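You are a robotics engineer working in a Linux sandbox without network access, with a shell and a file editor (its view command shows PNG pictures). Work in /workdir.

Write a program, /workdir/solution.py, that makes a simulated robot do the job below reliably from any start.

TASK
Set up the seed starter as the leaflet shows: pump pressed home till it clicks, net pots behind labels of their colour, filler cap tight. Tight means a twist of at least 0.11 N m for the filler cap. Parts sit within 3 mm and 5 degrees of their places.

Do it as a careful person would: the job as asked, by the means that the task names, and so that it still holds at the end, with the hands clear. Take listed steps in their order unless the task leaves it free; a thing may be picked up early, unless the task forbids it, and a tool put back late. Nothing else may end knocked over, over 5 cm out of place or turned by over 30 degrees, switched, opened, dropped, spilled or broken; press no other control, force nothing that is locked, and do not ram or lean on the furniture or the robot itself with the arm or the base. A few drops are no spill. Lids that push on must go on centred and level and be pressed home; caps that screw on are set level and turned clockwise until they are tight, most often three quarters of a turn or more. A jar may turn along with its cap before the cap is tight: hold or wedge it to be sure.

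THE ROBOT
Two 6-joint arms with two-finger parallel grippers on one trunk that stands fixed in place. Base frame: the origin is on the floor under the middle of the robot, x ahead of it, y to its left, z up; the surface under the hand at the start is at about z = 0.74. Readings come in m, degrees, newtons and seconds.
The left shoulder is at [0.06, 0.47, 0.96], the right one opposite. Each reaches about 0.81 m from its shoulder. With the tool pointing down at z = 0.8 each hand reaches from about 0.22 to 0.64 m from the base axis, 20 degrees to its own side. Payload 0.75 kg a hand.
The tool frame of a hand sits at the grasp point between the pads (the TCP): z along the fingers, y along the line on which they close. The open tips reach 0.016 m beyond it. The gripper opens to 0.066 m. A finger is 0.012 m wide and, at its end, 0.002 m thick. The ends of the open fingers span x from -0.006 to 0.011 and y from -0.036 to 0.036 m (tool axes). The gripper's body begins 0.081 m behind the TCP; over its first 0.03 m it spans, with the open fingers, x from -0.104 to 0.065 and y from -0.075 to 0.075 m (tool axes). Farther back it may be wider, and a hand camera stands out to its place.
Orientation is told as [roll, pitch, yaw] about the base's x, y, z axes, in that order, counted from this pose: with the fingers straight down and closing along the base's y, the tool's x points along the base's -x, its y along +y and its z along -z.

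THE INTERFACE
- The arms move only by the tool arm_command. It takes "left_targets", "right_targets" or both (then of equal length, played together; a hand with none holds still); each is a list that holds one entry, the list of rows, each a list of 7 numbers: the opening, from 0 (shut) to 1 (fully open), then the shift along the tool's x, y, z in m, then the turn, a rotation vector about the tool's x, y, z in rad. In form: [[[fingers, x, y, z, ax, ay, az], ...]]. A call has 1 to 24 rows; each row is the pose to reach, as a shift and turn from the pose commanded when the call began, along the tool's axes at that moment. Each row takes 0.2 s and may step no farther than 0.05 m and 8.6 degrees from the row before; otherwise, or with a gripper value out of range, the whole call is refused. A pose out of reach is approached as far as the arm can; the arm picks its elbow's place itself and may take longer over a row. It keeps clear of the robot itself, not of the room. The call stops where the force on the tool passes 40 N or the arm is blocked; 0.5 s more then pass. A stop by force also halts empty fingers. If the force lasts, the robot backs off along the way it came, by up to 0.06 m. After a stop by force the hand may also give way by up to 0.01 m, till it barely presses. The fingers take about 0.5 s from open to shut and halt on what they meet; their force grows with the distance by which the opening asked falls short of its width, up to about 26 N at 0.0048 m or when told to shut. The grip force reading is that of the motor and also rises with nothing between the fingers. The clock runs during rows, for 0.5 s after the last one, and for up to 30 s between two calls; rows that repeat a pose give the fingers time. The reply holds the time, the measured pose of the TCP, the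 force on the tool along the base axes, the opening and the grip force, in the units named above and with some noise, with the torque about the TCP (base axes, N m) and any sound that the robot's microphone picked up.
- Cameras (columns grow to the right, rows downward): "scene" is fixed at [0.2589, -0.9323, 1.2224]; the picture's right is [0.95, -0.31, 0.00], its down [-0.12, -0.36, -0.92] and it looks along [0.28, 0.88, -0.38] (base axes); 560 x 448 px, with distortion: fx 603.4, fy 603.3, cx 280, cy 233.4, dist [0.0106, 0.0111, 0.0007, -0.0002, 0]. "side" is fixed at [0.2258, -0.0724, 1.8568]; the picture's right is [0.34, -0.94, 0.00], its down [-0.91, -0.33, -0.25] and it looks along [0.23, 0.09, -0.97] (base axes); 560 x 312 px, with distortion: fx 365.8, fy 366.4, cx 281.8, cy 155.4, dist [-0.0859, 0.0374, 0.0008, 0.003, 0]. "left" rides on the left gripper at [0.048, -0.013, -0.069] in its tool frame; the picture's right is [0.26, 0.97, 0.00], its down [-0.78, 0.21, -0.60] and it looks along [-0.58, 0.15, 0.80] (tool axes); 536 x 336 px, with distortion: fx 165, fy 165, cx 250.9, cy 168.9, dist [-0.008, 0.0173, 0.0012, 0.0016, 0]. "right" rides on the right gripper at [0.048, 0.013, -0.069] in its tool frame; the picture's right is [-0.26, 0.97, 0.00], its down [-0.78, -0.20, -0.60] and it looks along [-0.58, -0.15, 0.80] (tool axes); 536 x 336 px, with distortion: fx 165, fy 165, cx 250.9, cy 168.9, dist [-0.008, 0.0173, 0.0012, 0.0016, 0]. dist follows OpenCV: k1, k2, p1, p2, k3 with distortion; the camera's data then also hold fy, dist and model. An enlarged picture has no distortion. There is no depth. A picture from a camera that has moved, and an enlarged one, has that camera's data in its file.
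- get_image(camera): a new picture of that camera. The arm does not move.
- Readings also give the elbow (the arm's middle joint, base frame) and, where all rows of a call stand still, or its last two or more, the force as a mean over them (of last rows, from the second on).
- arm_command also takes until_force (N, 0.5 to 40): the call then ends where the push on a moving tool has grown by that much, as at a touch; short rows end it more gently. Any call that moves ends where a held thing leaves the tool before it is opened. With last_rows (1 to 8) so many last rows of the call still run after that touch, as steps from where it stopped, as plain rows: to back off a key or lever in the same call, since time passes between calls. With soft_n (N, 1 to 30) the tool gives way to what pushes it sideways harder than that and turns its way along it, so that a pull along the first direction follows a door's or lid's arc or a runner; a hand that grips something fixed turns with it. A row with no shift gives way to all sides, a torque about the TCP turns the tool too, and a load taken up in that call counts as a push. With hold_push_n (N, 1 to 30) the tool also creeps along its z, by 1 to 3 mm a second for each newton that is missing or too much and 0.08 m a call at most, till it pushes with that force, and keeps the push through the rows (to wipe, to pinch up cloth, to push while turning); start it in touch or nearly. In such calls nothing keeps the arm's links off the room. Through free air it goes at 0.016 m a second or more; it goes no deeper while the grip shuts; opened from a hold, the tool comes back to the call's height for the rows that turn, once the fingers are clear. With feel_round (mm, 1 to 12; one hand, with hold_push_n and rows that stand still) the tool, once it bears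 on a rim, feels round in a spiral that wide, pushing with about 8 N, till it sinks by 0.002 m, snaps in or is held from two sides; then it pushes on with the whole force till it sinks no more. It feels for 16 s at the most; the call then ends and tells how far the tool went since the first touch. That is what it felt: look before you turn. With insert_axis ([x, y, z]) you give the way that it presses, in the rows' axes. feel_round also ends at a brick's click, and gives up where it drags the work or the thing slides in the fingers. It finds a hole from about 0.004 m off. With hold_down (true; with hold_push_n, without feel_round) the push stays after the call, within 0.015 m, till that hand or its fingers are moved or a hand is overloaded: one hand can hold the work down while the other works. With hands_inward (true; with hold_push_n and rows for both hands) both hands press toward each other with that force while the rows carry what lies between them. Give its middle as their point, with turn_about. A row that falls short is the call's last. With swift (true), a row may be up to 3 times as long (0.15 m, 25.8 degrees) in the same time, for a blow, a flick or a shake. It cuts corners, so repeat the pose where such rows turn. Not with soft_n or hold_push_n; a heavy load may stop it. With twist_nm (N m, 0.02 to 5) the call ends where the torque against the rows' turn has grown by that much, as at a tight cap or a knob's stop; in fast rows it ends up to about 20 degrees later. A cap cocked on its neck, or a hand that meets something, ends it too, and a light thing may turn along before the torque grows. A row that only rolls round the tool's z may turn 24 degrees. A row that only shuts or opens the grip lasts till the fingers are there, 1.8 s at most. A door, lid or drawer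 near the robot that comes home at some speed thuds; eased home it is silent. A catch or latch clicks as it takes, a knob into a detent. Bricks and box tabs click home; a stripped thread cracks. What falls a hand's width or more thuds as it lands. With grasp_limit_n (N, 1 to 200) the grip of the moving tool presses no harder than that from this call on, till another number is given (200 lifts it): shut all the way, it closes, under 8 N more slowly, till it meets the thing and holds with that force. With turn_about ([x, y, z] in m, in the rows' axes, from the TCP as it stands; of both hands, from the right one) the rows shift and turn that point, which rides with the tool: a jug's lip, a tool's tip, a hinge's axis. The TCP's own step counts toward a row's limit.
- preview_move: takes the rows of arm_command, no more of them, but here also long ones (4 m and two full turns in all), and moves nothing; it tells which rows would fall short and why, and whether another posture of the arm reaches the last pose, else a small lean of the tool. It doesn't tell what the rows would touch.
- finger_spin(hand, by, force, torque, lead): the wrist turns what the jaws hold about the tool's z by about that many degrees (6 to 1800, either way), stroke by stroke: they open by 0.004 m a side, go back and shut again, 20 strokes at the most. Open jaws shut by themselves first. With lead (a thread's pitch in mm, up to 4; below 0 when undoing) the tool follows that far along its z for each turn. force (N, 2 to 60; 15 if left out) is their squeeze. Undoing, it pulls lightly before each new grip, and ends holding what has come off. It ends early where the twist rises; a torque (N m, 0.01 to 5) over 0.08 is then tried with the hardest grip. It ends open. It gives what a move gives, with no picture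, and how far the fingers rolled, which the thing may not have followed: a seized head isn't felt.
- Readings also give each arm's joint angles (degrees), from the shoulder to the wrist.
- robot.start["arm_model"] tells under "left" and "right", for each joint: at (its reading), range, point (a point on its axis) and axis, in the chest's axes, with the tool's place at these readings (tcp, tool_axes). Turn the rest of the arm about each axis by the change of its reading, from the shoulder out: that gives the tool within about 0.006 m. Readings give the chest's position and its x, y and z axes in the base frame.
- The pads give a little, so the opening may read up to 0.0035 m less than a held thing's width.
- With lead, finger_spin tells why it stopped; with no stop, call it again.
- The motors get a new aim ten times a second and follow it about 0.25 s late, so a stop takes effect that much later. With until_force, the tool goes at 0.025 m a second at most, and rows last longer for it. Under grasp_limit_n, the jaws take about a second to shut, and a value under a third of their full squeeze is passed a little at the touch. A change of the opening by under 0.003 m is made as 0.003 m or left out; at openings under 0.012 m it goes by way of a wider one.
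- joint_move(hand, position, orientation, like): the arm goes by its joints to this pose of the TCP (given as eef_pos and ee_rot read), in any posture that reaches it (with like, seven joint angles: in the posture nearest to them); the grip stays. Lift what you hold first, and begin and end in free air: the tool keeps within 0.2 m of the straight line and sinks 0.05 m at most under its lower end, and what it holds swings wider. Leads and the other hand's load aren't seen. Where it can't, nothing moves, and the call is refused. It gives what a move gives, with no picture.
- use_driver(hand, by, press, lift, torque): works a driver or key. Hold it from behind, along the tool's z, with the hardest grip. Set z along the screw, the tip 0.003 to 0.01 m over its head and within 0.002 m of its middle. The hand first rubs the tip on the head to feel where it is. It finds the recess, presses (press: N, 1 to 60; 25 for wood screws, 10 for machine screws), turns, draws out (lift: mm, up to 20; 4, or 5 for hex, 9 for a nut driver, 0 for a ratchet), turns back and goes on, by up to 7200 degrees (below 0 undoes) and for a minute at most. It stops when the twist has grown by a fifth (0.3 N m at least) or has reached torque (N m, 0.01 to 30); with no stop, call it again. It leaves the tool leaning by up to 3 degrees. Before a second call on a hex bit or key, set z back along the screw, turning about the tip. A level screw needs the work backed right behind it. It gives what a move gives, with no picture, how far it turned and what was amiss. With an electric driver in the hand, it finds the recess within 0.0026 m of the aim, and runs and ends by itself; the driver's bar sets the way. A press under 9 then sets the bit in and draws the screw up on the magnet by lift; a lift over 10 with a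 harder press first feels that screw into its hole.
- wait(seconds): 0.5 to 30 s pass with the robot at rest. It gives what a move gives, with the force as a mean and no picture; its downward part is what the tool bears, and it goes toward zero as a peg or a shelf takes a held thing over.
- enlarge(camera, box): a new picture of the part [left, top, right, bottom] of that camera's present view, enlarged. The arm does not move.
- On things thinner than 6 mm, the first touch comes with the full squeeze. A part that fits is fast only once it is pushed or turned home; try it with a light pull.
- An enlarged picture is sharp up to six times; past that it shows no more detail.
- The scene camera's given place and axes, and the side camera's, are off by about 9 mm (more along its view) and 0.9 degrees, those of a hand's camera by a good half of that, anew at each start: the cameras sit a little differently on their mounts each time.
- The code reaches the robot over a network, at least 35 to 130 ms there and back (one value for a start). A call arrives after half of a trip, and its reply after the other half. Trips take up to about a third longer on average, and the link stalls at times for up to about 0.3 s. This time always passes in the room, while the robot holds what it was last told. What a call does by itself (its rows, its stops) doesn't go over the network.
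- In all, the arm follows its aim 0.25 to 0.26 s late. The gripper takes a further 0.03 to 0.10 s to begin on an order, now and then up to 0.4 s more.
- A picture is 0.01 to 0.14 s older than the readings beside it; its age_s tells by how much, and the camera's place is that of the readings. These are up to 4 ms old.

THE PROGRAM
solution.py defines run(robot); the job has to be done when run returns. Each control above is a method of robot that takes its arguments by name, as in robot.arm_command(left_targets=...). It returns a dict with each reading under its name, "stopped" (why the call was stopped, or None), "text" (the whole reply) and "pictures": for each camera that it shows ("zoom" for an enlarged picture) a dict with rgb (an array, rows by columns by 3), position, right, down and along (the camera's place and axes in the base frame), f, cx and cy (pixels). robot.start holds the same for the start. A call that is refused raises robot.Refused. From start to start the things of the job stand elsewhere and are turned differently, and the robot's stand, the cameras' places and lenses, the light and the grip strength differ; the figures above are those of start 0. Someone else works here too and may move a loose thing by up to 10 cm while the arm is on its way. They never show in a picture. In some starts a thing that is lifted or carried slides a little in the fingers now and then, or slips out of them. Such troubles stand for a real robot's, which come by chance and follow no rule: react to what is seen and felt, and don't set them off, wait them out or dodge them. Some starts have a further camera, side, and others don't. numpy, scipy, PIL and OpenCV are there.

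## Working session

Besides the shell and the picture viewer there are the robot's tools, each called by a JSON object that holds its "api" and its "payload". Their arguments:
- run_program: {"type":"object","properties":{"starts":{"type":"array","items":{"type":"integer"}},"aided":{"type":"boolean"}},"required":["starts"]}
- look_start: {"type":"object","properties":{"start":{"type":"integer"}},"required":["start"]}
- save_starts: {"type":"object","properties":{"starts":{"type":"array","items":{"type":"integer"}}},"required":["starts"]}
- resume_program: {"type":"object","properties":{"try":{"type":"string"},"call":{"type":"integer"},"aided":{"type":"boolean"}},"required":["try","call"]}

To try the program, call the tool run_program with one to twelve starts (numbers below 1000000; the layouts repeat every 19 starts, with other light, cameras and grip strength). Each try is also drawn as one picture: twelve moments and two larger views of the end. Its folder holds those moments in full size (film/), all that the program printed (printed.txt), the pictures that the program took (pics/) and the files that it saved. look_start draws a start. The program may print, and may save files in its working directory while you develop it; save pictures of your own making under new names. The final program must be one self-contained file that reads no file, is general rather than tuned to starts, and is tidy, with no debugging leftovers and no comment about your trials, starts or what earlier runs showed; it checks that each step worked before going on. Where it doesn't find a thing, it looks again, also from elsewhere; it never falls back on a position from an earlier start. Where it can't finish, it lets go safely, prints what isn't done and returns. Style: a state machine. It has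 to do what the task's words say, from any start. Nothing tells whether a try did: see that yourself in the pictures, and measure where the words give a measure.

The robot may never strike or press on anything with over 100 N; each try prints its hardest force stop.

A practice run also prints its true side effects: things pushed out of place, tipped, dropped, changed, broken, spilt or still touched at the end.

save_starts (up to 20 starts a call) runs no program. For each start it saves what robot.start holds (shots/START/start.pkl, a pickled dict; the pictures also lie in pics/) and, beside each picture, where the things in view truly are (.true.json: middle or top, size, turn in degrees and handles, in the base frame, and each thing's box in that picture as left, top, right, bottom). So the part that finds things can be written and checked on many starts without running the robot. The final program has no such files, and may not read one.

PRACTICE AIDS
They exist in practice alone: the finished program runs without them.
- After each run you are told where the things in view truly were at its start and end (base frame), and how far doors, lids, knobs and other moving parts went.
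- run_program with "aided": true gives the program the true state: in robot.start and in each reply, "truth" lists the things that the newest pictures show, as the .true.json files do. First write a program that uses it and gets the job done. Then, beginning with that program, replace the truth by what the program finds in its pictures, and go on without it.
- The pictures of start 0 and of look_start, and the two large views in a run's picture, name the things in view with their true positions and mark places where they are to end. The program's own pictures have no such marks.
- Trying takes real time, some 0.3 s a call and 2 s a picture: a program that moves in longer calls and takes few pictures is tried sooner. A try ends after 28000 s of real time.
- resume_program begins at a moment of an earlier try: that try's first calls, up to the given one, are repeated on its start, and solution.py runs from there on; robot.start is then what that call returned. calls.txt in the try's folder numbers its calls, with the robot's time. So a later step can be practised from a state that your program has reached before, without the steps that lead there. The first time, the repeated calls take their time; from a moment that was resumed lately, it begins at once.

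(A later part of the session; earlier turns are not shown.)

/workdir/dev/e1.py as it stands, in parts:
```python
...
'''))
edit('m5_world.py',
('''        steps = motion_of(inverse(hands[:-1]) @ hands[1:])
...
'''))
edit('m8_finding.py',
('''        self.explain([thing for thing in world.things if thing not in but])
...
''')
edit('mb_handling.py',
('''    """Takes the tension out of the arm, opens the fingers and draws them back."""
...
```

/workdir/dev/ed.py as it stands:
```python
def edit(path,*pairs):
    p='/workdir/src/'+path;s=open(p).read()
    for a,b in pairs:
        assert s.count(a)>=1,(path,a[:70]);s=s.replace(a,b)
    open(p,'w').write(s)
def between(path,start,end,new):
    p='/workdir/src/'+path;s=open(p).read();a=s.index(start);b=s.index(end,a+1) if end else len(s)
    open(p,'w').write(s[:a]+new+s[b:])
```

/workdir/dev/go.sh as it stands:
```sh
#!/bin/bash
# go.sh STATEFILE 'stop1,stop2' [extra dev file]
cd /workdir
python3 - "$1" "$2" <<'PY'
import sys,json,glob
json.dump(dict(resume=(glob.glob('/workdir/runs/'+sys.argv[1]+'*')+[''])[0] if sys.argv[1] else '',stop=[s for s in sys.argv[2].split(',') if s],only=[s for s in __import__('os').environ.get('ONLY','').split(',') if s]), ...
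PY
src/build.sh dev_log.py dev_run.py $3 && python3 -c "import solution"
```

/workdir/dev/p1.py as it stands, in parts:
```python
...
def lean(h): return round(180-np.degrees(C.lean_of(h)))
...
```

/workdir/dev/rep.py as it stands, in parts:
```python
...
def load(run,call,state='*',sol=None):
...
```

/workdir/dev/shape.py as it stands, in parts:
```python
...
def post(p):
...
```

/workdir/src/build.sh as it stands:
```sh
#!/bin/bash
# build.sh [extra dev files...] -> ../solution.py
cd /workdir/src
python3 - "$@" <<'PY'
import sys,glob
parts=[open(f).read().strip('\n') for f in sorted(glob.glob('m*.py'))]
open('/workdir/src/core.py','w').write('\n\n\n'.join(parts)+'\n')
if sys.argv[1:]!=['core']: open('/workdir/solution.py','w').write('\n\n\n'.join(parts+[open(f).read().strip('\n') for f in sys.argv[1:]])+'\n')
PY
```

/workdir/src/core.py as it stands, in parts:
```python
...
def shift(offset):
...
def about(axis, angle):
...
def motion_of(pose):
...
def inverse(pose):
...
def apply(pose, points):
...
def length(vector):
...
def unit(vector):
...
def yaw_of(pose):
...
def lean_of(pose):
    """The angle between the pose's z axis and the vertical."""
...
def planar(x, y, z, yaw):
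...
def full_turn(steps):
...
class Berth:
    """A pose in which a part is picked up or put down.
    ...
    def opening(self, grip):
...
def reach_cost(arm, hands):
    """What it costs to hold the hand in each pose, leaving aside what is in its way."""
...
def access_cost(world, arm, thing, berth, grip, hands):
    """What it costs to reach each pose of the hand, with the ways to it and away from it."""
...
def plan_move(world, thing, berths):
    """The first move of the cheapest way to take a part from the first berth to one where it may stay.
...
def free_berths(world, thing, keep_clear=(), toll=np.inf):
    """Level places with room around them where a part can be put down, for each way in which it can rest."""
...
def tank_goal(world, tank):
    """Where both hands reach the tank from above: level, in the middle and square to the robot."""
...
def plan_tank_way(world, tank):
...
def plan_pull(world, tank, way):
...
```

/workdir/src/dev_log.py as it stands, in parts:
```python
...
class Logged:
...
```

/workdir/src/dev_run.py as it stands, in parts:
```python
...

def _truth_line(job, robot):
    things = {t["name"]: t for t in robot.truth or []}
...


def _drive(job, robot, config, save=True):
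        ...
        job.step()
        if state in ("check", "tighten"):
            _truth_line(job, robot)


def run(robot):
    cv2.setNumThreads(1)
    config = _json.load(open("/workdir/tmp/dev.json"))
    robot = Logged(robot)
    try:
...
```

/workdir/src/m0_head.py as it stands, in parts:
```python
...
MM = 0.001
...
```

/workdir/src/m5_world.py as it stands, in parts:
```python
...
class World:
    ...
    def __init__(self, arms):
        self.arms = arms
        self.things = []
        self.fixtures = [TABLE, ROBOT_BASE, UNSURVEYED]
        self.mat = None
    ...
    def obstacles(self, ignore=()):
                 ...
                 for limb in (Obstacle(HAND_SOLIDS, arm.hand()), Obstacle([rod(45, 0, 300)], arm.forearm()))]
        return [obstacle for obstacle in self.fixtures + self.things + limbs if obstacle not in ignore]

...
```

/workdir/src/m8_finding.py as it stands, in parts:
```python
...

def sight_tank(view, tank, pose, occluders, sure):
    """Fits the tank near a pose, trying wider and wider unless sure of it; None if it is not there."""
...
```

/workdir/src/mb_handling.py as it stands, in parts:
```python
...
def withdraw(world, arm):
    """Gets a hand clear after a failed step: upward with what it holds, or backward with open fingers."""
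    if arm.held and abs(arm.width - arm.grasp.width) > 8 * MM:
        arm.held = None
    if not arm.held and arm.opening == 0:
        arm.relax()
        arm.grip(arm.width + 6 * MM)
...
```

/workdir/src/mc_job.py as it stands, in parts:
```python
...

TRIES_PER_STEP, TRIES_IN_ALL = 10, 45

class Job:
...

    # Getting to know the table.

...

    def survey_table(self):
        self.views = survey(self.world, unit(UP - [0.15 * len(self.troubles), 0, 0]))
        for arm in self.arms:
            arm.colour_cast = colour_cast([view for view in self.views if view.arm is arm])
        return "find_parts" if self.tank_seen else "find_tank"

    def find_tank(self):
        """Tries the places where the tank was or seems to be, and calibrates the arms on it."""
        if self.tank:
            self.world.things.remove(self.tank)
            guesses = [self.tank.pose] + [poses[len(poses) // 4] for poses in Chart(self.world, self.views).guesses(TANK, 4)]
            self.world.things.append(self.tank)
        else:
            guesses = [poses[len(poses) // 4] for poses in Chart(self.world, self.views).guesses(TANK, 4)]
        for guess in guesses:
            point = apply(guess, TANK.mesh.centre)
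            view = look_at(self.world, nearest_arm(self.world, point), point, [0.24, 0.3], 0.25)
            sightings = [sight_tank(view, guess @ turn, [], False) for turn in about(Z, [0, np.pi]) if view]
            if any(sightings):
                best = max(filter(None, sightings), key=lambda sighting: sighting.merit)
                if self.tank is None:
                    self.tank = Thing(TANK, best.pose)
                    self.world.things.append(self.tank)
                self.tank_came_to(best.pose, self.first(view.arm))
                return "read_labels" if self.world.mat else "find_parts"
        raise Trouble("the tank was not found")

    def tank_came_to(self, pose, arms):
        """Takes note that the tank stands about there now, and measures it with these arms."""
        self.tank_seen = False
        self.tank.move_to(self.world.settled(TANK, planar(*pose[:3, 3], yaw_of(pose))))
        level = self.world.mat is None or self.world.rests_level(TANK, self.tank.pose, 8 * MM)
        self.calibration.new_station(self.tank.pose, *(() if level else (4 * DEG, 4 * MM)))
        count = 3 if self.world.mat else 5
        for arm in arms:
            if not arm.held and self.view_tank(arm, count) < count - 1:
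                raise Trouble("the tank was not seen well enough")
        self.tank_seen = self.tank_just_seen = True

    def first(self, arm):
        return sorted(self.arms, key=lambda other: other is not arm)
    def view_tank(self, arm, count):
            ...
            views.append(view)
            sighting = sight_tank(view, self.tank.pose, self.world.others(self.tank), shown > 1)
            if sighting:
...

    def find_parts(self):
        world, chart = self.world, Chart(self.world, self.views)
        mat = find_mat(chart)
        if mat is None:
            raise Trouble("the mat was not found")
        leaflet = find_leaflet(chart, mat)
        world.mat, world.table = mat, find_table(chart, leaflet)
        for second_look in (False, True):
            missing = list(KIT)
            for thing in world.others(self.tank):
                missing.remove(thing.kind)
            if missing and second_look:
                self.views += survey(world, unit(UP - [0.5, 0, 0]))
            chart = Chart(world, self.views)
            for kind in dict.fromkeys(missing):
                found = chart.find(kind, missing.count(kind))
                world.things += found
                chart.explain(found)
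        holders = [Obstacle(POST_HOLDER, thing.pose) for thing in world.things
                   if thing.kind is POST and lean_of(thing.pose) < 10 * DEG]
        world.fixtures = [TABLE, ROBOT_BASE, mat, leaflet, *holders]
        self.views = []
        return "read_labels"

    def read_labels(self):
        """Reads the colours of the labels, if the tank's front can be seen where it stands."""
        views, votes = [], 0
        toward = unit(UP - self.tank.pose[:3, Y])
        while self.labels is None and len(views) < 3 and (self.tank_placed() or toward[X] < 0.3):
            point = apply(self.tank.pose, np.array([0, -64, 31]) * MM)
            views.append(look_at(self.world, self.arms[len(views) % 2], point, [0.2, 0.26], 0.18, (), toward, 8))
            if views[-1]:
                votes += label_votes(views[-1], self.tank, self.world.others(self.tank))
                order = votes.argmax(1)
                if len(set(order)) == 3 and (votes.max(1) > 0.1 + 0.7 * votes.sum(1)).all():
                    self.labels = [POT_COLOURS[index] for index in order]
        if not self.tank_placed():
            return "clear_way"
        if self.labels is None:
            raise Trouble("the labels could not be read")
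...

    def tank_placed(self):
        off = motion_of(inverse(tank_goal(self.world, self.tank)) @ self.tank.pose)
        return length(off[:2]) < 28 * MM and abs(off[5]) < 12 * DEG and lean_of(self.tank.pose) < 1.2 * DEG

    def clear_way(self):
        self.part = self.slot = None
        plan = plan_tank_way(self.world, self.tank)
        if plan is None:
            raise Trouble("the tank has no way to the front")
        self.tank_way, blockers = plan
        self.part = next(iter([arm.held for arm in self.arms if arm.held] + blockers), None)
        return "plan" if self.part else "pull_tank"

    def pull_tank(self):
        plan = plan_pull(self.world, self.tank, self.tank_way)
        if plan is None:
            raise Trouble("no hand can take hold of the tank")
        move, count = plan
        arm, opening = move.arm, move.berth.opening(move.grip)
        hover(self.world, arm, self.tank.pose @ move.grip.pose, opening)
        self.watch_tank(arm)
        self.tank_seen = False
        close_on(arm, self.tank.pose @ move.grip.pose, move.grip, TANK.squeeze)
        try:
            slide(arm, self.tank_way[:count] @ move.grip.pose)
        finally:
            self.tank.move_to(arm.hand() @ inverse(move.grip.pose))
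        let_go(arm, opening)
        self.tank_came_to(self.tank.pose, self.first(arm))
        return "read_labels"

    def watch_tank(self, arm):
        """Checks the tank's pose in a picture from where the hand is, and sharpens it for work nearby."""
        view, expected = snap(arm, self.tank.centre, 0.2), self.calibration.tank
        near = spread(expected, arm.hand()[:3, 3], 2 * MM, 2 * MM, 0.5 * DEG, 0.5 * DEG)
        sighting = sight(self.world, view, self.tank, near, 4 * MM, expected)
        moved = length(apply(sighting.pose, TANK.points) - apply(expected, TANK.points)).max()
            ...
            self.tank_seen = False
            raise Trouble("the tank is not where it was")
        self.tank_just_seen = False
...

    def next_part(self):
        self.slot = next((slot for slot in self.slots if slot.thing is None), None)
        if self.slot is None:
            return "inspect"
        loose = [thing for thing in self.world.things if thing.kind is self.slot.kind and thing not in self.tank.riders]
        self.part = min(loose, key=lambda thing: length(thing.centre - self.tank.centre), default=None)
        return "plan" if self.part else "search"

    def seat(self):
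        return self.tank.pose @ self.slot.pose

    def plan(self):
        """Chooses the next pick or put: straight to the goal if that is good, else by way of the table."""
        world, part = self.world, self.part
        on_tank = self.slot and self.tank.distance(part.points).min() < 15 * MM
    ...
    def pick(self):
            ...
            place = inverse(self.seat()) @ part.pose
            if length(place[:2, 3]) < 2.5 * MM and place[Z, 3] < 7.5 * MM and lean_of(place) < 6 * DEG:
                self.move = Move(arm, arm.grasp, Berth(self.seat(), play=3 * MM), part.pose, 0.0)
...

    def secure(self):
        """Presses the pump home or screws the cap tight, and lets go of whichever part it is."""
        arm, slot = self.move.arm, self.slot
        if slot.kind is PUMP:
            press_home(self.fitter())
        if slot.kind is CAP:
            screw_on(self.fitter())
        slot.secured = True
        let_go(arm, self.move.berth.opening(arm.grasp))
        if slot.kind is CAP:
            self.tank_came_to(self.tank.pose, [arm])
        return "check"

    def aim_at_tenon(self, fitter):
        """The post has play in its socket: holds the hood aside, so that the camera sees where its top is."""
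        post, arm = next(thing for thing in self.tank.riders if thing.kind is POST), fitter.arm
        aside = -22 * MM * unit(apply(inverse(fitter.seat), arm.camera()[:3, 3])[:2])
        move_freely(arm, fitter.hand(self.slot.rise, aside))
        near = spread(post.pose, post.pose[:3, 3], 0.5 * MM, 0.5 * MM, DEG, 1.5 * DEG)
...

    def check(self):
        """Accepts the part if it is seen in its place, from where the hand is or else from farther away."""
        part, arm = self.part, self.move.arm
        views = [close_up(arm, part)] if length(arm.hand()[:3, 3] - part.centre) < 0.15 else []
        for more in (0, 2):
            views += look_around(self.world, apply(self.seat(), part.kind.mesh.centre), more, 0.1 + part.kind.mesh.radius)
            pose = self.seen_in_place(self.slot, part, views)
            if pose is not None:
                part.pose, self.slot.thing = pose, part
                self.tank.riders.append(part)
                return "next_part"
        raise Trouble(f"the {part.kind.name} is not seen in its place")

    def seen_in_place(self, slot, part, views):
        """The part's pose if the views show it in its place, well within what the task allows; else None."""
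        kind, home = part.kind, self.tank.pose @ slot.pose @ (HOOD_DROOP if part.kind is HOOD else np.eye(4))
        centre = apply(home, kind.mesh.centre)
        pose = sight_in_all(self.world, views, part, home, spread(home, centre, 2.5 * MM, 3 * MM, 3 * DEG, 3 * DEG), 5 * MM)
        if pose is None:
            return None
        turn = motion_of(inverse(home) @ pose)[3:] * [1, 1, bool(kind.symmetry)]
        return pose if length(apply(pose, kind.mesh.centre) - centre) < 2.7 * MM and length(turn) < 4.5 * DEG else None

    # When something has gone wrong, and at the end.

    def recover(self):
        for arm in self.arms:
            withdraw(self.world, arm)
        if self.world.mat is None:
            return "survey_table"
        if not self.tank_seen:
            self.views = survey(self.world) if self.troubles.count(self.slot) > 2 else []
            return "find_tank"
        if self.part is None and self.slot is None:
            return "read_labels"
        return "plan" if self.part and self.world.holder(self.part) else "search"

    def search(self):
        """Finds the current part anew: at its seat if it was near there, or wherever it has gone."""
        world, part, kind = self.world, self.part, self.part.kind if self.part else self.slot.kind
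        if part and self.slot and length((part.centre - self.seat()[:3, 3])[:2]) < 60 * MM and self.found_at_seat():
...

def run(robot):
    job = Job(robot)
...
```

```bash
cd /workdir/dev; cat > e2.py <<'E'
from ed import *
f='mc_job.py'
between(f,'TRIES_PER_STEP','    # Getting to know','''TRIES_PER_PART, TRIES_IN_ALL, STEPS_IN_ALL = 10, 40, 900


class Job:
    """The state machine. Each state is a method that does one step and returns the next state."""

    def __init__(self, robot):
        self.arms = [Arm(robot, side) for side in ("left", "right")]
        self.world, self.calibration = World(self.arms), Calibration(self.arms)
        self.views, self.slots, self.labels = [], [], None
        self.tank = self.tank_way = None
        self.tank_just_seen, self.pulls = False, 0
        self.part = self.slot = self.move = None
        self.troubles, self.steps = [], 0
        self.state = "wake"

    @property
    def failures(self):
        """How often the work on the current place has gone wrong."""
        return self.troubles.count(self.slot)

    def step(self):
        self.steps += 1
        if self.steps == STEPS_IN_ALL:
            self.state = "finish"
        try:
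            self.state = getattr(self, self.state)()
        except Exception as trouble:
            print(f"{self.state}: {trouble}")
            self.state = self.state_after(trouble)

    def state_after(self, trouble):
        self.troubles.append(self.slot)
        if self.state in ("pick", "pull_tank") and self.move:
            self.move.grip.cost += 2.0
        if self.state in ("finish", "clear_hands"):
            return "clear_hands" if self.failures < 3 else "done"
        if self.failures >= TRIES_PER_PART or len(self.troubles) >= TRIES_IN_ALL:
            return "finish"
        return "retry" if isinstance(trouble, Misfit) and self.failures % 3 else "recover"

''')
between(f,'    def survey_table','    def first(','''    def survey_table(self):
        self.views = survey(self.world, unit(UP - [0.15 * (len(self.troubles) % 3), 0, 0]))
        for arm in self.arms:
            arm.colour_cast = colour_cast([view for view in self.views if view.arm is arm])
        if self.world.mat:
            find_fixtures(self.world, self.views)
        return "find_tank"

    def find_tank(self):
        """Tries the places where the tank was or seems to be, and calibrates the arms on it."""
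        chart = Chart(self.world, self.views, but=self.world.things)
        guesses = [poses[len(poses) // 4] for poses in chart.guesses(TANK, 4)]
        for guess in ([self.tank.pose] if self.tank else []) + guesses:
            point = apply(guess, TANK.mesh.centre)
            view = look_at(self.world, nearest_arm(self.world, point), point, [0.24, 0.3], 0.25)
            sightings = [sight_tank(view, self.tank, guess @ turn, [], False) for turn in about(Z, [0, np.pi]) if view]
            if any(sightings):
                best = max(filter(None, sightings), key=lambda sighting: sighting.merit)
                if self.tank is None:
                    self.tank = Thing(TANK, best.pose)
                    self.world.things.append(self.tank)
                self.tank_came_to(best.pose, self.first(view.arm))
                return "find_parts"
        raise Trouble("the tank was not found")

    def tank_came_to(self, pose, arms):
        """Takes note that the tank stands about there now, and measures it with these arms."""
        self.tank.move_to(self.world.settled(TANK, planar(*pose[:3, 3], yaw_of(pose))))
        level = self.world.mat is None or self.world.rests_level(TANK, self.tank.pose, 8 * MM)
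        self.calibration.new_station(self.tank.pose, *(() if level else (4 * DEG, 4 * MM)))
        count = 3 if self.world.mat else 5
        for arm in arms:
            if not arm.held and self.view_tank(arm, count) < count - 1:
                raise Trouble("the tank was not seen well enough")
        self.tank_just_seen = True

''')
edit(f,('sight_tank(view, self.tank.pose, self.world.others(self.tank), shown > 1)','sight_tank(view, self.tank, self.tank.pose, self.world.others(self.tank), shown > 1)'))
between(f,'    def find_parts','    def read_labels','''    def find_parts(self):
        """Finds all loose parts afresh; where they were last seen serves only as a hint."""
        world = self.world
        find_fixtures(world, self.views)
        known = [self.tank, *self.tank.riders] + [arm.held for arm in self.arms if arm.held]
        if self.slot and self.part and self.part not in known and self.found_at_seat():
            known.append(self.part)
        former, world.things = [thing for thing in world.things if thing not in known], known
        for second_look in (False, True):
            missing = list(KIT)
            for thing in world.others(self.tank):
                missing.remove(thing.kind)
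            if missing and second_look:
                self.views += survey(world, unit(UP - [0.5, 0, 0]))
            chart = Chart(world, self.views)
            for kind in dict.fromkeys(missing):
                found = chart.find(kind, missing.count(kind), [thing.pose for thing in former if thing.kind is kind])
                world.things += found
                chart.explain(found)
        posts = [thing for thing in world.things if thing.kind is POST and thing not in self.tank.riders]
        world.holders = [Obstacle(POST_HOLDER, post.pose) for post in posts if lean_of(post.pose) < 10 * DEG] or world.holders
        self.views = []
        return "read_labels"

    def found_at_seat(self):
        """Tells whether the current part is seen in, on or just beside its seat, and takes note of its pose."""
        part, seat = self.part, self.seat()
        if length((part.centre - apply(seat, part.kind.mesh.centre))[:2]) > 0.12:
            return False
        views = look_around(self.world, apply(seat, part.kind.mesh.centre), 3, 0.1 + part.kind.mesh.radius)
        for start in seat, raised(seat, self.slot.mouth / 2), raised(seat, self.slot.mouth):
            loose = spread(start, apply(start, part.kind.mesh.centre), 7 * MM, 7 * MM, 10 * DEG, 10 * DEG)
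            pose = sight_in_all(self.world, views, part, start, loose, 12 * MM, 0.6)
            if pose is not None:
                part.pose = pose
                return True
        return False

''')
between(f,'    def tank_placed','    def watch_tank','''    def tank_placed(self):
        """Whether the tank stands well; one that cannot be brought there may stay farther off."""
        off = motion_of(inverse(tank_goal(self.world, self.tank)) @ self.tank.pose)
        worst = max(length(off[:2]) / (28 * MM), abs(off[5]) / (12 * DEG), lean_of(self.tank.pose) / (1.2 * DEG))
        return worst < (1 if self.pulls < 5 else 4)

    def clear_way(self):
        self.part = self.slot = self.move = None
        plan = plan_tank_way(self.world, self.tank)
        if plan is None:
            self.pulls += 2
            raise Trouble("the tank has no way to the front")
        self.tank_way, blockers = plan
        self.part = next(iter([arm.held for arm in self.arms if arm.held] + blockers), None)
        return "plan" if self.part else "pull_tank"

    def pull_tank(self):
        self.pulls += 1
        plan = plan_pull(self.world, self.tank, self.tank_way)
        if plan is None:
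            raise Trouble("no hand can take hold of the tank")
        self.move, count = plan
        arm, grip = self.move.arm, self.move.grip
        hover(self.world, arm, self.tank.pose @ grip.pose, self.move.berth.opening(grip))
        self.watch_tank(arm)
        close_on(arm, self.tank.pose @ grip.pose, grip, TANK.squeeze)
        try:
            slide(arm, self.tank_way[:count] @ grip.pose)
        finally:
            self.tank.move_to(arm.hand() @ inverse(grip.pose))
        arm.relax()
        let_go(arm, self.move.berth.opening(grip))
        self.tank_came_to(self.tank.pose, self.first(arm))
        return "read_labels"

''')
edit(f,('''            self.tank_seen = False
            raise Trouble("the tank is not where''','''            raise Trouble("the tank is not where'''))
between(f,'    def next_part','    def seat(','''    def next_part(self):
        """Takes up the leaflet's next step, with the part that is in hand or nearest to its seat."""
        self.slot = next((slot for slot in self.slots if slot.thing is None), None)
        if self.slot is None:
            return "inspect"
        kind, goal = self.slot.kind, apply(self.seat(), self.slot.kind.mesh.centre)
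        loose = [thing for thing in self.world.things if thing.kind is kind and thing not in self.tank.riders]
        self.part = min(loose, key=lambda thing: length(thing.centre - goal) * (not self.world.holder(thing)), default=None)
        if self.part is None:
            return "search"
        seated = length(self.part.centre - goal) < 7 * MM and not self.world.holder(self.part)
        return "check" if seated and (self.slot.secured or kind not in (PUMP, CAP)) else "plan"

''')
edit(f,('''length(place[:2, 3]) < 2.5 * MM and place[Z, 3] < 7.5 * MM and lean_of(place) < 6 * DEG''','''length(place[:2, 3]) < 5 * MM and place[Z, 3] < 7.5 * MM and lean_of(place) < 10 * DEG'''))
between(f,'    def secure','    def aim_at_tenon','''    def secure(self):
        """Presses the pump home or screws the cap tight, and lets go of whichever part it is."""
        arm, slot = self.move.arm, self.slot
        try:
            if slot.kind is PUMP:
                press_home(self.fitter())
            if slot.kind is CAP:
                screw_on(self.fitter())
            slot.secured = True
        finally:
            if slot.kind not in ROOMY:
                arm.relax()
            let_go(arm, self.move.berth.opening(arm.grasp))
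        if slot.kind is CAP:
            self.tank_came_to(self.tank.pose, [arm])
        return "check"

''')
between(f,'    def check(','def run(','''    def check(self):
        """Accepts the part if it is seen in its place, from where a hand is or else from several sides."""
        part, slot = self.part, self.slot
        views = [close_up(arm, part) for arm in self.arms if length(arm.hand()[:3, 3] - part.centre) < 0.15]
        for more in (0, 3):
            views += look_around(self.world, apply(self.seat(), part.kind.mesh.centre), more, 0.1 + part.kind.mesh.radius)
            pose = self.seen_in_place(slot, part, views)
            if pose is not None:
                part.pose = pose
                if self.misplacement(slot, pose) < 0.75 + 0.1 * self.failures:
                    slot.thing = part
                    self.tank.riders.append(part)
                    return "next_part"
        if pose is None:
            raise Trouble(f"the {part.kind.name} is not seen in its place")
        raise Misfit(f"the {part.kind.name} does not sit well")

    def home(self, slot):
        return self.tank.pose @ slot.pose @ (HOOD_DROOP if slot.kind is HOOD else np.eye(4))

    def misplacement(self, slot, pose):
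        """How far a pose is off, as a share of the 3 mm and 5 degrees that the task allows."""
        home, centre = self.home(slot), slot.kind.mesh.centre
        turn = motion_of(inverse(home) @ pose)[3:] * [1, 1, bool(slot.kind.symmetry)]
        return max(length(apply(pose, centre) - apply(home, centre)) / (3 * MM), length(turn) / (5 * DEG))

    def seen_in_place(self, slot, part, views):
        """The part's pose at its place as the views show it, or None.

        Depth is poorly seen, so a part that seems neither raised nor cocked is taken to rest on its seat.
        """
        home = self.home(slot)
        centre = apply(home, slot.kind.mesh.centre)
        pose = sight_in_all(self.world, views, part, home, spread(home, centre, 2.5 * MM, 3 * MM, 3 * DEG, 3 * DEG), 5 * MM)
        if pose is None or apply(pose, slot.kind.mesh.centre)[Z] > centre[Z] + 2 * MM or lean_of(inverse(home) @ pose) > 5 * DEG:
            return pose
        return sight_in_all(self.world, views, part, home, spread(home, centre, 2.5 * MM, 0.3 * MM, 0.5 * DEG, 3 * DEG), 4 * MM)

    # When something has gone wrong, and at the end.

    def retry(self):
        for arm in self.arms:
            withdraw(self.world, arm)
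        return "plan"

    def recover(self):
        """Gets the hands clear and looks at everything anew, as any loose thing may have been moved."""
        for arm in self.arms:
            withdraw(self.world, arm)
        return "survey_table"

    def search(self):
        self.part = hunt(self.world, self.slot.kind, self.tank)
        if self.part is None:
            self.troubles += [self.slot] * 3
            raise Trouble(f"the {self.slot.kind.name} was not found")
        self.world.things.append(self.part)
        return "next_part"

    def inspect(self):
        """A last look at what can still be seen, in case a later step has upset it."""
        views = look_around(self.world, self.tank.centre + 50 * MM * UP, 4, 0.22)
        for slot in self.slots:
            part, exact = slot.thing, spread(slot.thing.pose, slot.thing.centre, MM, MM, DEG, DEG)
            clear = [view for view in views if sight(self.world, view, part, exact).share > 0.55]
            if slot.kind in (DECK, DOME, CAP, HOOD) and len(clear) > 1:
                poses = [self.seen_in_place(slot, part, [view]) for view in clear]
                if not any(pose is not None and self.misplacement(slot, pose) < 1.5 for pose in poses):
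                    self.tank.riders.remove(part)
                    self.slot, self.part, slot.thing = slot, part, None
                    raise Trouble(f"the {part.kind.name} is no longer in its place")
        return "finish"

    def finish(self):
        undone = [slot.kind.name for slot in self.slots if slot.thing is None] if self.slots else ["any part"]
        print("Not fitted: " + ", ".join(undone) if undone else "The seed starter is set up.")
        self.slot, self.troubles = None, []
        return "clear_hands"

    def clear_hands(self):
        """Puts down what is still held and takes both hands clear."""
        for arm in self.arms:
            withdraw(self.world, arm)
            if arm.held:
                self.part = arm.held
                self.move = plan_move(self.world, arm.held, [Berth(arm.held.pose)] + free_berths(self.world, arm.held, toll=0.0))
                self.world.travel(arm, arm.solve(raised(self.move.pose, self.move.berth.rise) @ arm.grasp.pose))
                self.put_down()
            self.world.travel(arm, REST_POSTURE)
        return "done"


''')
edit('m8_finding.py',('''def sight_tank(''','''def find_fixtures(world, views):
    """Takes note of where the mat, the leaflet and the table's edges are."""
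    world.table = np.ones_like(world.table)
    chart = Chart(world, views)
    mat = find_mat(chart)
    if mat is None:
        raise Trouble("the mat was not found")
    leaflet = find_leaflet(chart, mat)
    world.mat, world.table, world.fixtures = mat, find_table(chart, leaflet), [TABLE, ROBOT_BASE, mat, leaflet]


def sight_tank('''))
edit('m5_world.py',('''        self.things = []
''','''        self.things, self.holders = [], []
'''),('self.fixtures + self.things + limbs','self.fixtures + self.holders + self.things + limbs'))
edit('mb_handling.py',('''    if arm.held and abs(arm.width - arm.grasp.width) > 8 * MM:
        arm.held = None
''','''    if arm.held and abs(arm.width - arm.grasp.width) > 8 * MM:
        world.things.remove(arm.held)
        arm.held = None
'''))
E
python3 e2.py; cd ..; src/build.sh core; grep -n "tank_seen\|TRIES_PER_STEP" src/m*.py; cat dev/data.py | head -20
```

```text
import pickle,sys,numpy as np,cv2,types
sys.path.insert(0,'/workdir/src');sys.path.insert(0,'/workdir/tmp');sys.path.insert(0,'/workdir/dev')
import core as C,mont
from tr import truth
np.set_printoptions(precision=2,suppress=True,linewidth=190)
STARTS=[19,22,24,26,27,28,29,31,32,33,35,36]
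def load(run):
    L=pickle.load(open(f'/workdir/runs/{run}/log.pkl','rb'));robot=types.SimpleNamespace(start=L['start'])
    arms={s:C.Arm(robot,s) for s in('left','right')};views=[]
    for i,(name,args,rep,note,_) in enumerate(L['calls']):
        if 'left_eef_pos' in rep:
            for a in arms.values(): a.read(rep)
        if name=='enlarge':
            p=dict(rep['pictures']['zoom']);p['rgb']=cv2.imdecode(p['rgb'],1);v=C.View(arms[args['camera']],p);v.note=note;v.p=p;v.truth=rep.get('truth');v.call=i+1;views.append(v)
    if run.startswith('014'):
        for s,a in arms.items():
            N=C.rigid([.0478,-.01265,-.0694,-.5443,-.4186,1.2635] if s=='left' else [.0478,.01265,-.0694,-.4484,-.5823,1.7584]);vs=[v for v in views if v.arm is a]
            off=np.median([C.camera_pose(v.p)[:3,3]-(a.shoulder@C.link_frames(v.joints)[-1]@N)[:3,3] for v in vs],0)
            for v in vs: v.joints=C.joints_for(C.inverse(a.shoulder)@C.shift(-off)@C.camera_pose(v.p)@C.inverse(N))
    return arms,views,L
```

```bash
cd /workdir/dev; cat > p2.py <<'E'
"""offline planner test: p2.py MODE layouts..  MODE = plain | mat:dx,dy | rests"""
from p1 import *
def job_for(w):
    j=C.Job.__new__(C.Job);j.world=w;j.arms=w.arms;j.tank=[t for t in w.things if t.kind is C.TANK][0];j.slot=j.part=j.move=None;j.troubles=[];j.pulls=0;j.labels=list(C.POT_COLOURS);j.slots=C.leaflet_slots(j.labels);return j
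def run_part(j):
    s=''
    for _ in range(5):
        try:
            j.plan();m=j.move;m.arm.held,m.arm.grasp=j.part,m.grip;s+='%s%d'%(m.arm.side[0],lean(m.pose@m.grip.pose));c=m.cost
            j.plan();m.arm.held=None;m2=j.move
        except C.Trouble:
            for a in j.arms:a.held=None
            return s+'NONE'
        s+='>%d'%lean(m2.pose@m2.grip.pose);j.part.pose=m2.pose
        if np.isfinite(m2.berth.toll): return s+'(%.0f)'%c
        s+=','
    return s+'LOOP'
def place_tank(j,out):
    for _ in range(14):
        if j.tank_placed(): return True
        try: st=j.clear_way()
        except C.Trouble: out.append('NOWAY');return False
        if st=='plan': out.append('park '+j.part.kind.name[-4:]+':'+run_part(j));continue
        r=C.plan_pull(j.world,j.tank,j.tank_way)
        if r is None: out.append('NOPULL');return False
        m,n=r;j.pulls+=1;out.append('pull %s%d w%d n%d'%(m.arm.side[0],lean(j.tank.pose@m.grip.pose),m.grip.width*1e3,n));j.tank.move_to(j.tank_way[n-1])
    out.append('LOOP');return False
def all_parts(j,out,short=False):
    for j.slot in j.slots:
        j.part=min((t for t in j.world.things if t.kind is j.slot.kind and t not in j.tank.riders),key=lambda t:C.length(t.centre-j.tank.centre))
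        r=run_part(j)
        if not short or 'NONE' in r or 'LOOP' in r: out.append(j.slot.kind.name[-4:].strip()+':'+r)
        j.part.pose=j.seat();j.tank.riders.append(j.part)
if __name__=='__main__':
  mode=sys.argv[1]
  for i in [int(a) for a in sys.argv[2:]] or range(19):
    t0=time.time();w=world(i);j=job_for(w);out=[]
    post=[t for t in w.things if t.kind is C.POST][0]
    if mode.startswith(('mat','tank')):
        d=C.shift([*map(float,mode.split(':')[1].split(',')),0])
        if mode.startswith('mat'):
            for t in w.things:
                if w.over_mat(t.centre)>0: t.pose=d@t.pose
            w.mat.pose=d@w.mat.pose;w.fixtures[-1].pose=C.shift([max(0,d[0,3]),0,0])@w.fixtures[-1].pose
            for t in w.things: t.pose=w.settled(t.kind,t.pose)
        else: j.tank.pose=d@j.tank.pose
    w.holders=[C.Obstacle(C.POST_HOLDER,post.pose)]
    if place_tank(j,out) and not mode.startswith('tank'): all_parts(j,out,mode!='plain')
    print(i,'%.0fs'%(time.time()-t0),' '.join(out),flush=True)
E
export OMP_NUM_THREADS=1 OPENBLAS_NUM_THREADS=1; (python3 p2.py plain > ../tmp/p_plain.txt 2>&1 &) ; timeout 560 python3 p2.py mat:0.08,0.05 2>&1 | cut -c1-260; cat ../tmp/p_plain.txt | cut -c1-420
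```

```text
0 18s park deck:l32>32(5) park dome:r10>10(0) pull l45 w30 n36 pull l10 w22 n41
1 15s park deck:l10>10(2) park dome:r0>0(1) pull l32 w18 n41
2 13s park deck:l3>0(1) pull l45 w18 n41
3 26s park deck:l8>10(1) park dome:r10>10(0) park dome:r10>10(1) pull l45 w30 n34 pull r20 w22 n41
4 15s park deck:l20>20(3) park dome:l10>10(1) pull l32 w18 n41
5 16s park deck:r3>0(1) park dome:r10>10(1) pull l45 w30 n36 pull l10 w22 n41
6 20s park deck:l10>10(2) park dome:r10>10(1) park dome:r10>10(1) pull l32 w18 n41
7 15s park deck:r3>0(1) pull l32 w18 n41 cone:NONE
8 7s park deck:r8>10(1) park dome:r10>10(1) NOPULL
9 28s park deck:l20>20(3) park dome:r10>10(1) pull l45 w30 n36 pull l10 w22 n41
10 28s park deck:l6>0(1) park dome:r10>10(0) park dome:r20>20(1) pull l45 w18 n41
11 14s park deck:l22>20(2) pull l45 w30 n36 pull l10 w22 n41 hood:NONE
12 29s park deck:l3>0(1) pull l45 w30 n36 pull l10 w22 n41 hood:NONE
13 7s park deck:l20>20(3) park cone:l30>30(1) NOPULL
14 16s park deck:l0>0(1) pull l20 w18 n41 cone:NONE
15 21s park deck:l0>0(1) park dome:l10>10(1) park dome:r0>0(0) pull l32 w18 n41
16 20s park deck:l13>10(1) park dome:r30>30(2) park dome:r0>0(0) pull l45 w30 n41 hood:NONE
17 5s park deck:r3>0(1) NOPULL
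18 21s park deck:l32>32(5) park dome:r10>10(1) park dome:r10>10(1) pull l45 w30 n36 pull l10 w22 n41
0 16s park deck:r10>10(3) park dome:r10>10(0) pull r32 w18 n41 pump:l0>0(1) deck:r0>0(3) pot:l0>0(1) pot:l0>0(2) pot:l10>10(2) cone:l45>45(9) cone:l0>0(5) cone:l10>10(5) dome:r20>20(2) dome:r0>0(1) dome:r0>0(1) cap:l0>0(3) post:r15>15(0) hood:r10>10(1)
1 16s park deck:l10>10(2) park dome:r10>10(1) pull l20 w18 n41 pump:l0>0(1) deck:l0>0(3) pot:l0>0(1) pot:l0>0(2) pot:l10>10(2) cone:l0>0(5) cone:l10>10(5) cone:l20>20(6) dome:r20>20(2) dome:r10>10(1) dome:r0>0(1) cap:l0>0(3) post:r15>15(0) hood:r20>20(2)
2 15s park deck:l3>0(2) pull l32 w18 n41 pump:l0>0(1) deck:l0>0(3) pot:l0>0(1) pot:l0>0(2) pot:l10>10(2) cone:l10>10(5) cone:l0>0(5) cone:l10>10(5) dome:r10>10(1) dome:r0>0(1) dome:r10>10(1) cap:l0>0(3) post:r15>15(0) hood:r10>10(1)
3 29s park deck:l8>10(1) park dome:r10>10(1) park dome:r10>10(1) pull r20 w18 n41 pump:l15>0,l45>45,l0>0(1) deck:l0>0(3) pot:l0>0(1) pot:l0>0(2) pot:l10>10(2) cone:l30>30(7) cone:l20>20(6) cone:l44>45(14) dome:r10>10(1) dome:r0>0(1) dome:r0>0(1) cap:l0>0(3) post:r15>15(0) hood:r10>10,r10>10(1)
4 17s park deck:l20>20(2) park dome:r10>10(1) pull l32 w18 n41 pump:l0>0(1) deck:l0>0(3) pot:l0>0(1) pot:l0>0(2) pot:l10>10(2) cone:l30>30(7) cone:l10>10(5) cone:l10>10(5) dome:r10>10(1) dome:r10>10(1) dome:r0>0(1) cap:l0>0(3) post:r15>15(0) hood:r20>20,r10>10(1)
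5 26s park deck:l13>10(2) park dome:r10>10(1) pull r32 w18 n41 pump:l0>0(1) deck:l0>0(3) pot:l0>0(1) pot:l0>0(2) pot:l10>10(2) cone:l20>20(6) cone:l20>20(6) cone:l3>3,l42>45(9) dome:r10>10(1) dome:r10>10(1) dome:r0>0(1) cap:l0>0(3) post:r15>15(0) hood:r10>10(1)
6 22s park deck:l10>10(2) park dome:r10>10(1) park dome:r10>10(1) pull l20 w18 n41 pump:l33>60,l10>10(1) deck:l0>0(3) pot:l0>0(1) pot:l0>0(2) pot:l10>10(2) cone:l10>10(5) cone:l30>30(7) cone:l10>10(5) dome:r10>10(1) dome:r0>0(1) dome:r0>0(1) cap:l0>0(3) post:r15>15(0) hood:r13>10(2)
7 15s park deck:r3>0(1) pull l20 w18 n41 pump:l0>0(1) deck:r0>0(3) pot:l10>10(2) pot:l0>0(2) pot:l0>0(2) cone:l20>20(6) cone:r30>30(8) cone:l3>90(15) dome:r0>0(1) dome:r10>10(1) dome:r20>20(2) cap:l30>30,r0>0(3) post:r0>0(0) hood:r20>20(2)
8 18s park deck:l4>0(2) park dome:r0>0(0) pull r20 w30 n41 pump:l0>0(1) deck:l0>0(3) pot:l20>20(3) pot:l0>0(2) pot:l10>10(2) cone:l30>30(7) cone:l10>10(5) cone:l10>10(5) dome:r0>0(1) dome:r10>10(1) dome:r10>10(1) cap:l30>30,r0>0(3) post:r0>0(0) hood:r32>32(4)
9 27s park deck:l20>20(2) park dome:r10>10(1) pull r32 w18 n41 pump:l0>0,l45>45,l0>0(1) deck:l0>0(3) pot:l0>0(1) pot:l0>0(2) pot:l10>10(2) cone:l30>30(7) cone:l20>20(6) cone:l10>10(5) dome:r20>20(2) dome:r10>10(1) dome:r0>0(1) cap:l0>0(3) post:r15>15(0) hood:r10>10(2)
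10 31s park deck:l6>0(2) park dome:r0>0(1) park dome:r10>10(1) pull l32 w18 n41 pump:l30>60,l0>0(1) deck:l0>0(3) pot:l0>0(1) pot:l0>0(2) pot:l10>10(2) cone:l10>10(5) cone:l0>0(5) cone:l30>3,l42>45(9) dome:r10>10(1) dome:r10>10(1) dome:r10>10(1) cap:l0>0(3) post:r15>15(0) hood:r10>10(1)
11 15s park deck:r12>10(2) pull r32 w18 n41 pump:l0>0(1) deck:r0>0(4) pot:l0>0(1) pot:l0>0(2) pot:l10>10(2) cone:l30>30(7) cone:l30>30(7) cone:l10>10(6) dome:r10>10(1) dome:r0>0(1) dome:r5>10(1) cap:l0>0(3) post:r15>15(0) hood:r10>10,r10>10(1)
12 29s park deck:l3>0(1) pull r32 w18 n41 pump:l0>15,r30>60,r0>0(1) deck:l0>0(3) pot:l0>0(1) pot:l0>0(2) pot:l10>10(2) cone:l10>10(5) cone:l20>20(6) cone:l10>10(6) dome:r10>10(1) dome:r20>20(2) dome:r10>10(1) cap:l0>0(3) post:r15>15(0) hood:r32>32,r10>10(1)
13 24s park deck:l20>20(2) park cone:l20>20(1) park pump:l45>45(3) pull r20 w18 n41 pump:l0>0(1) deck:l0>0(3) pot:l0>0(1) pot:l0>0(2) pot:l10>10(2) cone:l0>0(5) cone:l0>0(5) cone:l20>20(6) dome:r10>10(1) dome:r10>10(1) dome:r0>0(1) cap:l0>0(3) post:r15>15(0) hood:r10>10,r10>10(1)
14 17s park deck:l10>10(2) pull l20 w18 n41 pump:l0>0(1) deck:l0>0(3) pot:l10>10(2) pot:l0>0(2) pot:l10>10(2) cone:r30>30(7) cone:l0>0(5) cone:l20>20(6) dome:r0>0(1) dome:r10>10(1) dome:r20>20(2) cap:l0>0(5) post:r15>15(1) hood:r10>10(1)
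```

```bash
cd /workdir/dev; tail -4 ../tmp/p_plain.txt | cut -c1-420; python3 -c "
from ed import *
edit('m3_kinds.py',('cost=1.0 + abs(x) / 40)','cost=6.0 if x else 1.0)'),('(45, -45, 58, -58), cost=3.0)','(32, -32, 45, -45, 58, -58), cost=7.0)\n    for turn in shift(np.r_[NECK, 67] * MM) @ about(Z, full_turn(12)):\n        grips += [replace(grip, pose=turn @ grip.pose) for grip in grips_across(Y, 25.6, (0, 0, 0), (32, 45, 58), 0.0, 7.0)]'),
('''    grips = (grips_across(Y, 22.2, (0, 0, 18), LEANS, 2.0) + grips_across(Y, 56, (0, -66, 8), LEANS, cost=4.0)
             + grips_across(X, 23.6, (0, -24, 7), LEANS, cost=1.0, fits=False))
''','''    leans = (*LEANS, 58, -58)
    grips = (grips_across(Y, 22.2, (0, 0, 18), leans, 2.0) + grips_across(Y, 56, (0, -66, 9), leans, 1.0, 4.0)
             + grips_across(X, 23.6, (0, -24, 7), leans, cost=1.0, fits=False)
             + grips_across(X, 28.5, (0, 0, 17), leans, cost=2.0, fits=False))
'''))
"; ../src/build.sh core; cat > v5.py <<'E'
from p2 import *
print(len(C.TANK.grips),[(round(g.width*1e3),lean(g.pose)) for g in C.TANK.grips if g.cost>6][:60:2])
for i in (7,11,12,14,16):
    print(i,[(t['name'][-4:],t['centre'][:2],t['yaw'],t['tilt']) for t in truth(i) if t['name'] in('peat cone','lamp hood','seed starter tank','green potting mat','seed starter leaflet')])
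E
python3 v5.py;  timeout 500 python3 p2.py mat:0.08,0.05 7 8 11 12 13 14 16 17 2>&1 | cut -c1-260
```

```text
13 24s park deck:l20>20(2) park cone:l20>20(1) park pump:l45>45(3) pull r20 w18 n41 pump:l0>0(1) deck:l0>0(3) pot:l0>0(1) pot:l0>0(2) pot:l10>10(2) cone:l0>0(5) cone:l0>0(5) cone:l20>20(6) dome:r10>10(1) dome:r10>10(1) dome:r0>0(1) cap:l0>0(3) post:r15>15(0) hood:r10>10,r10>10(1)
14 17s park deck:l10>10(2) pull l20 w18 n41 pump:l0>0(1) deck:l0>0(3) pot:l10>10(2) pot:l0>0(2) pot:l10>10(2) cone:r30>30(7) cone:l0>0(5) cone:l20>20(6) dome:r0>0(1) dome:r10>10(1) dome:r20>20(2) cap:l0>0(5) post:r15>15(1) hood:r10>10(1)
15 19s park deck:l10>10(2) park dome:l0>0(1) park dome:r0>0(0) pull l20 w18 n41 pump:l0>0(1) deck:l0>0(3) pot:l0>0(1) pot:l0>0(2) pot:l10>10(2) cone:l0>0(5) cone:l30>30(7) cone:l20>20(6) dome:r10>10(1) dome:r8>20(1) dome:l10>10(1) cap:l0>0(3) post:r15>15(0) hood:r11>10(2)
16 18s park deck:l10>10(2) park dome:r10>10(1) park dome:r0>0(1) pull l20 w30 n41 pump:l0>0(1) deck:l0>0(3) pot:l10>10(2) pot:l0>0(2) pot:l0>0(1) cone:l20>20(6) cone:l0>0(5) cone:l12>75(11) dome:r1>10(1) dome:r10>10(1) dome:r20>20(2) cap:l30>30,r0>0(3) post:r15>15(0) hood:r0>0(2)
178 [(30, 32), (30, 32), (30, 45), (30, 45), (30, 32), (30, 32), (30, 45), (30, 58), (30, 32), (30, 32), (30, 45), (30, 32), (30, 32), (30, 45), (30, 45), (26, 32), (26, 32), (26, 45), (26, 32), (26, 45), (26, 58), (26, 32), (26, 45), (26, 58), (26, 32), (26, 45), (26, 58), (26, 32), (26, 45), (26, 58)]
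7 [(' mat', [0.545, -0.04], -90.0, 0), ('hood', [0.617, -0.398], -59.0, 0), ('cone', [0.673, -0.157], 52.0, 0), ('cone', [0.624, 0.196], 156.0, 0), ('cone', [0.607, 0.381], -5.0, 87), ('tank', [0.579, -0.013], 174.0, 0)]
11 [(' mat', [0.545, -0.04], -90.0, 0), ('hood', [0.629, -0.312], -90.0, 0), ('cone', [0.655, 0.152], 134.0, 0), ('cone', [0.689, 0.215], -97.0, 0), ('cone', [0.644, 0.319], -149.0, 0), ('tank', [0.577, -0.04], -90.0, 0)]
12 [(' mat', [0.545, -0.04], -90.0, 0), ('hood', [0.685, -0.338], -6.0, 0), ('cone', [0.568, 0.159], -14.0, 0), ('cone', [0.623, 0.223], 54.0, 0), ('cone', [0.63, 0.315], 140.0, 0), ('tank', [0.577, -0.04], -90.0, 0)]
14 [(' mat', [0.595, 0.01], -90.0, 0), ('hood', [0.534, -0.325], 96.0, 0), ('cone', [0.579, -0.105], 11.0, 0), ('cone', [0.596, 0.412], -149.0, 0), ('cone', [0.679, 0.366], 141.0, 0), ('tank', [0.554, 0.039], 158.0, 0)]
16 [(' mat', [0.545, 0.06], -90.0, 0), ('hood', [0.647, -0.302], 144.0, 0), ('cone', [0.672, 0.271], -152.0, 0), ('cone', [0.57, 0.49], 11.0, 87), ('cone', [0.451, 0.464], -43.0, 0), ('tank', [0.602, 0.067], 85.0, 0)]
7 16s park deck:r3>0(1) pull l32 w18 n41 cone:NONE
8 21s park deck:r8>10(1) park dome:r10>10(1) pull r32 w25 n37 pull r0 w30 n41 hood:NONE
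11 17s park deck:l22>20(2) pull l32 w30 n37 pull l10 w22 n41
12 30s park deck:l3>0(1) pull l32 w30 n37 pull l10 w22 n41 hood:NONE
13 7s park deck:l20>20(3) park cone:l30>30(1) NOPULL
14 15s park deck:l0>0(1) pull l32 w18 n41 cone:NONE
16 22s park deck:l13>10(1) park dome:r30>30(2) park dome:r0>0(0) pull l32 w30 n36 pull l0 w30 n41
17 4s park deck:r3>0(1) NOPULL
```

```bash
cd /workdir/dev; cat > v5.py <<'E'
from p2 import *
for i in (13,17):
    w=world(i);j=job_for(w);d=C.shift([.08,.05,0]);j.tank.pose=d@j.tank.pose;w.things=[j.tank];w.fixtures.pop()
    print(i,j.tank.pose[:2,3],np.degrees(C.yaw_of(j.tank.pose)))
    way,_=C.plan_tank_way(w,j.tank);b=C.Berth(j.tank.pose,rise=0.);o=[]
    for arm in w.arms:
        for g in C.TANK.grips:
            h=way@g.pose;c=C.reach_cost(arm,h)
            if np.isfinite(c[0]): o.append((round(c[0],1),arm.side[0],round(g.width*1e3),lean(g.pose),round(C.access_cost(w,arm,j.tank,b,g,h[:1])[0],1),c[:8].round(1).tolist()))
    for x in sorted(o)[:6]: print(x)
E
python3 v5.py
```

```text
13 [ 0.71 -0.01] -93.0
(np.float64(3.2), 'r', 30, 45, np.float64(3.2), [3.2, 2.3, 1.8, 1.5, 1.4, 1.3, 1.3, 1.2])
(np.float64(5.0), 'r', 30, 58, np.float64(5.0), [5.0, 3.8, 3.0, 2.6, 2.4, 2.3, 2.3, 2.2])
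17 [0.7 0. ] 79.0
(np.float64(2.0), 'r', 26, 45, np.float64(2.0), [2.0, 1.8, 1.8, 1.8, 1.9, 2.0, 2.1, 2.3])
(np.float64(2.0), 'r', 26, 45, np.float64(2.0), [2.0, 1.9, 1.9, 2.0, 2.2, 2.3, 2.5, 2.6])
(np.float64(2.2), 'r', 26, 45, np.float64(2.2), [2.2, 2.0, 2.0, 2.0, 2.1, 2.2, 2.3, 2.4])
(np.float64(2.2), 'r', 26, 45, np.float64(2.2), [2.2, 2.1, 2.2, 2.3, 2.5, 2.6, 2.7, 2.9])
(np.float64(4.3), 'r', 26, 58, np.float64(4.4), [4.3, 4.4, 4.8, 5.2, 5.7, 5.9, 6.2, inf])
(np.float64(4.4), 'r', 26, 58, np.float64(4.5), [4.4, 4.3, 4.3, 4.3, 4.3, 4.6, 4.9, 5.2])
```

```bash
cd /workdir; python3 - <<'E'
p='/workdir/src/dev_run.py';s=open(p).read()
s=s.replace('''def _truth_line(''','''_insert = insert


def insert(fitter, slot, gap):
    _insert(fitter, slot, gap)
    if slot.kind in (POST, HOOD, DECK) and _CONFIG.get("push"):
        fitter.lower(-MM, force=22.0)
        fitter.lower(-MM, force=32.0)


_CONFIG = _json.load(open("/workdir/tmp/dev.json"))


def _truth_line(''')
s=s.replace('''    finally:
        robot.save(''','''    finally:
        import resource
        _say("RSS", resource.getrusage(resource.RUSAGE_SELF).ru_maxrss // 1024, "cpu", round(_time.process_time()))
        robot.save(''')
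s=s.replace('''        if state in ("check", "tighten"):''','''        if state == "check":''')
s=s.replace("    config = _json.load(open(\"/workdir/tmp/dev.json\"))\n","    config = _CONFIG\n")
open(p,'w').write(s)
p='/workdir/dev/go.sh';s=open(p).read()
s=s.replace("only=[","**json.loads(__import__('os').environ.get('OPT','{}')),only=[");open(p,'w').write(s)
E
OPT='{"push":1}' dev/go.sh '' ''
```

```text
{"resume": "", "stop": [], "push": 1, "only": []}
```

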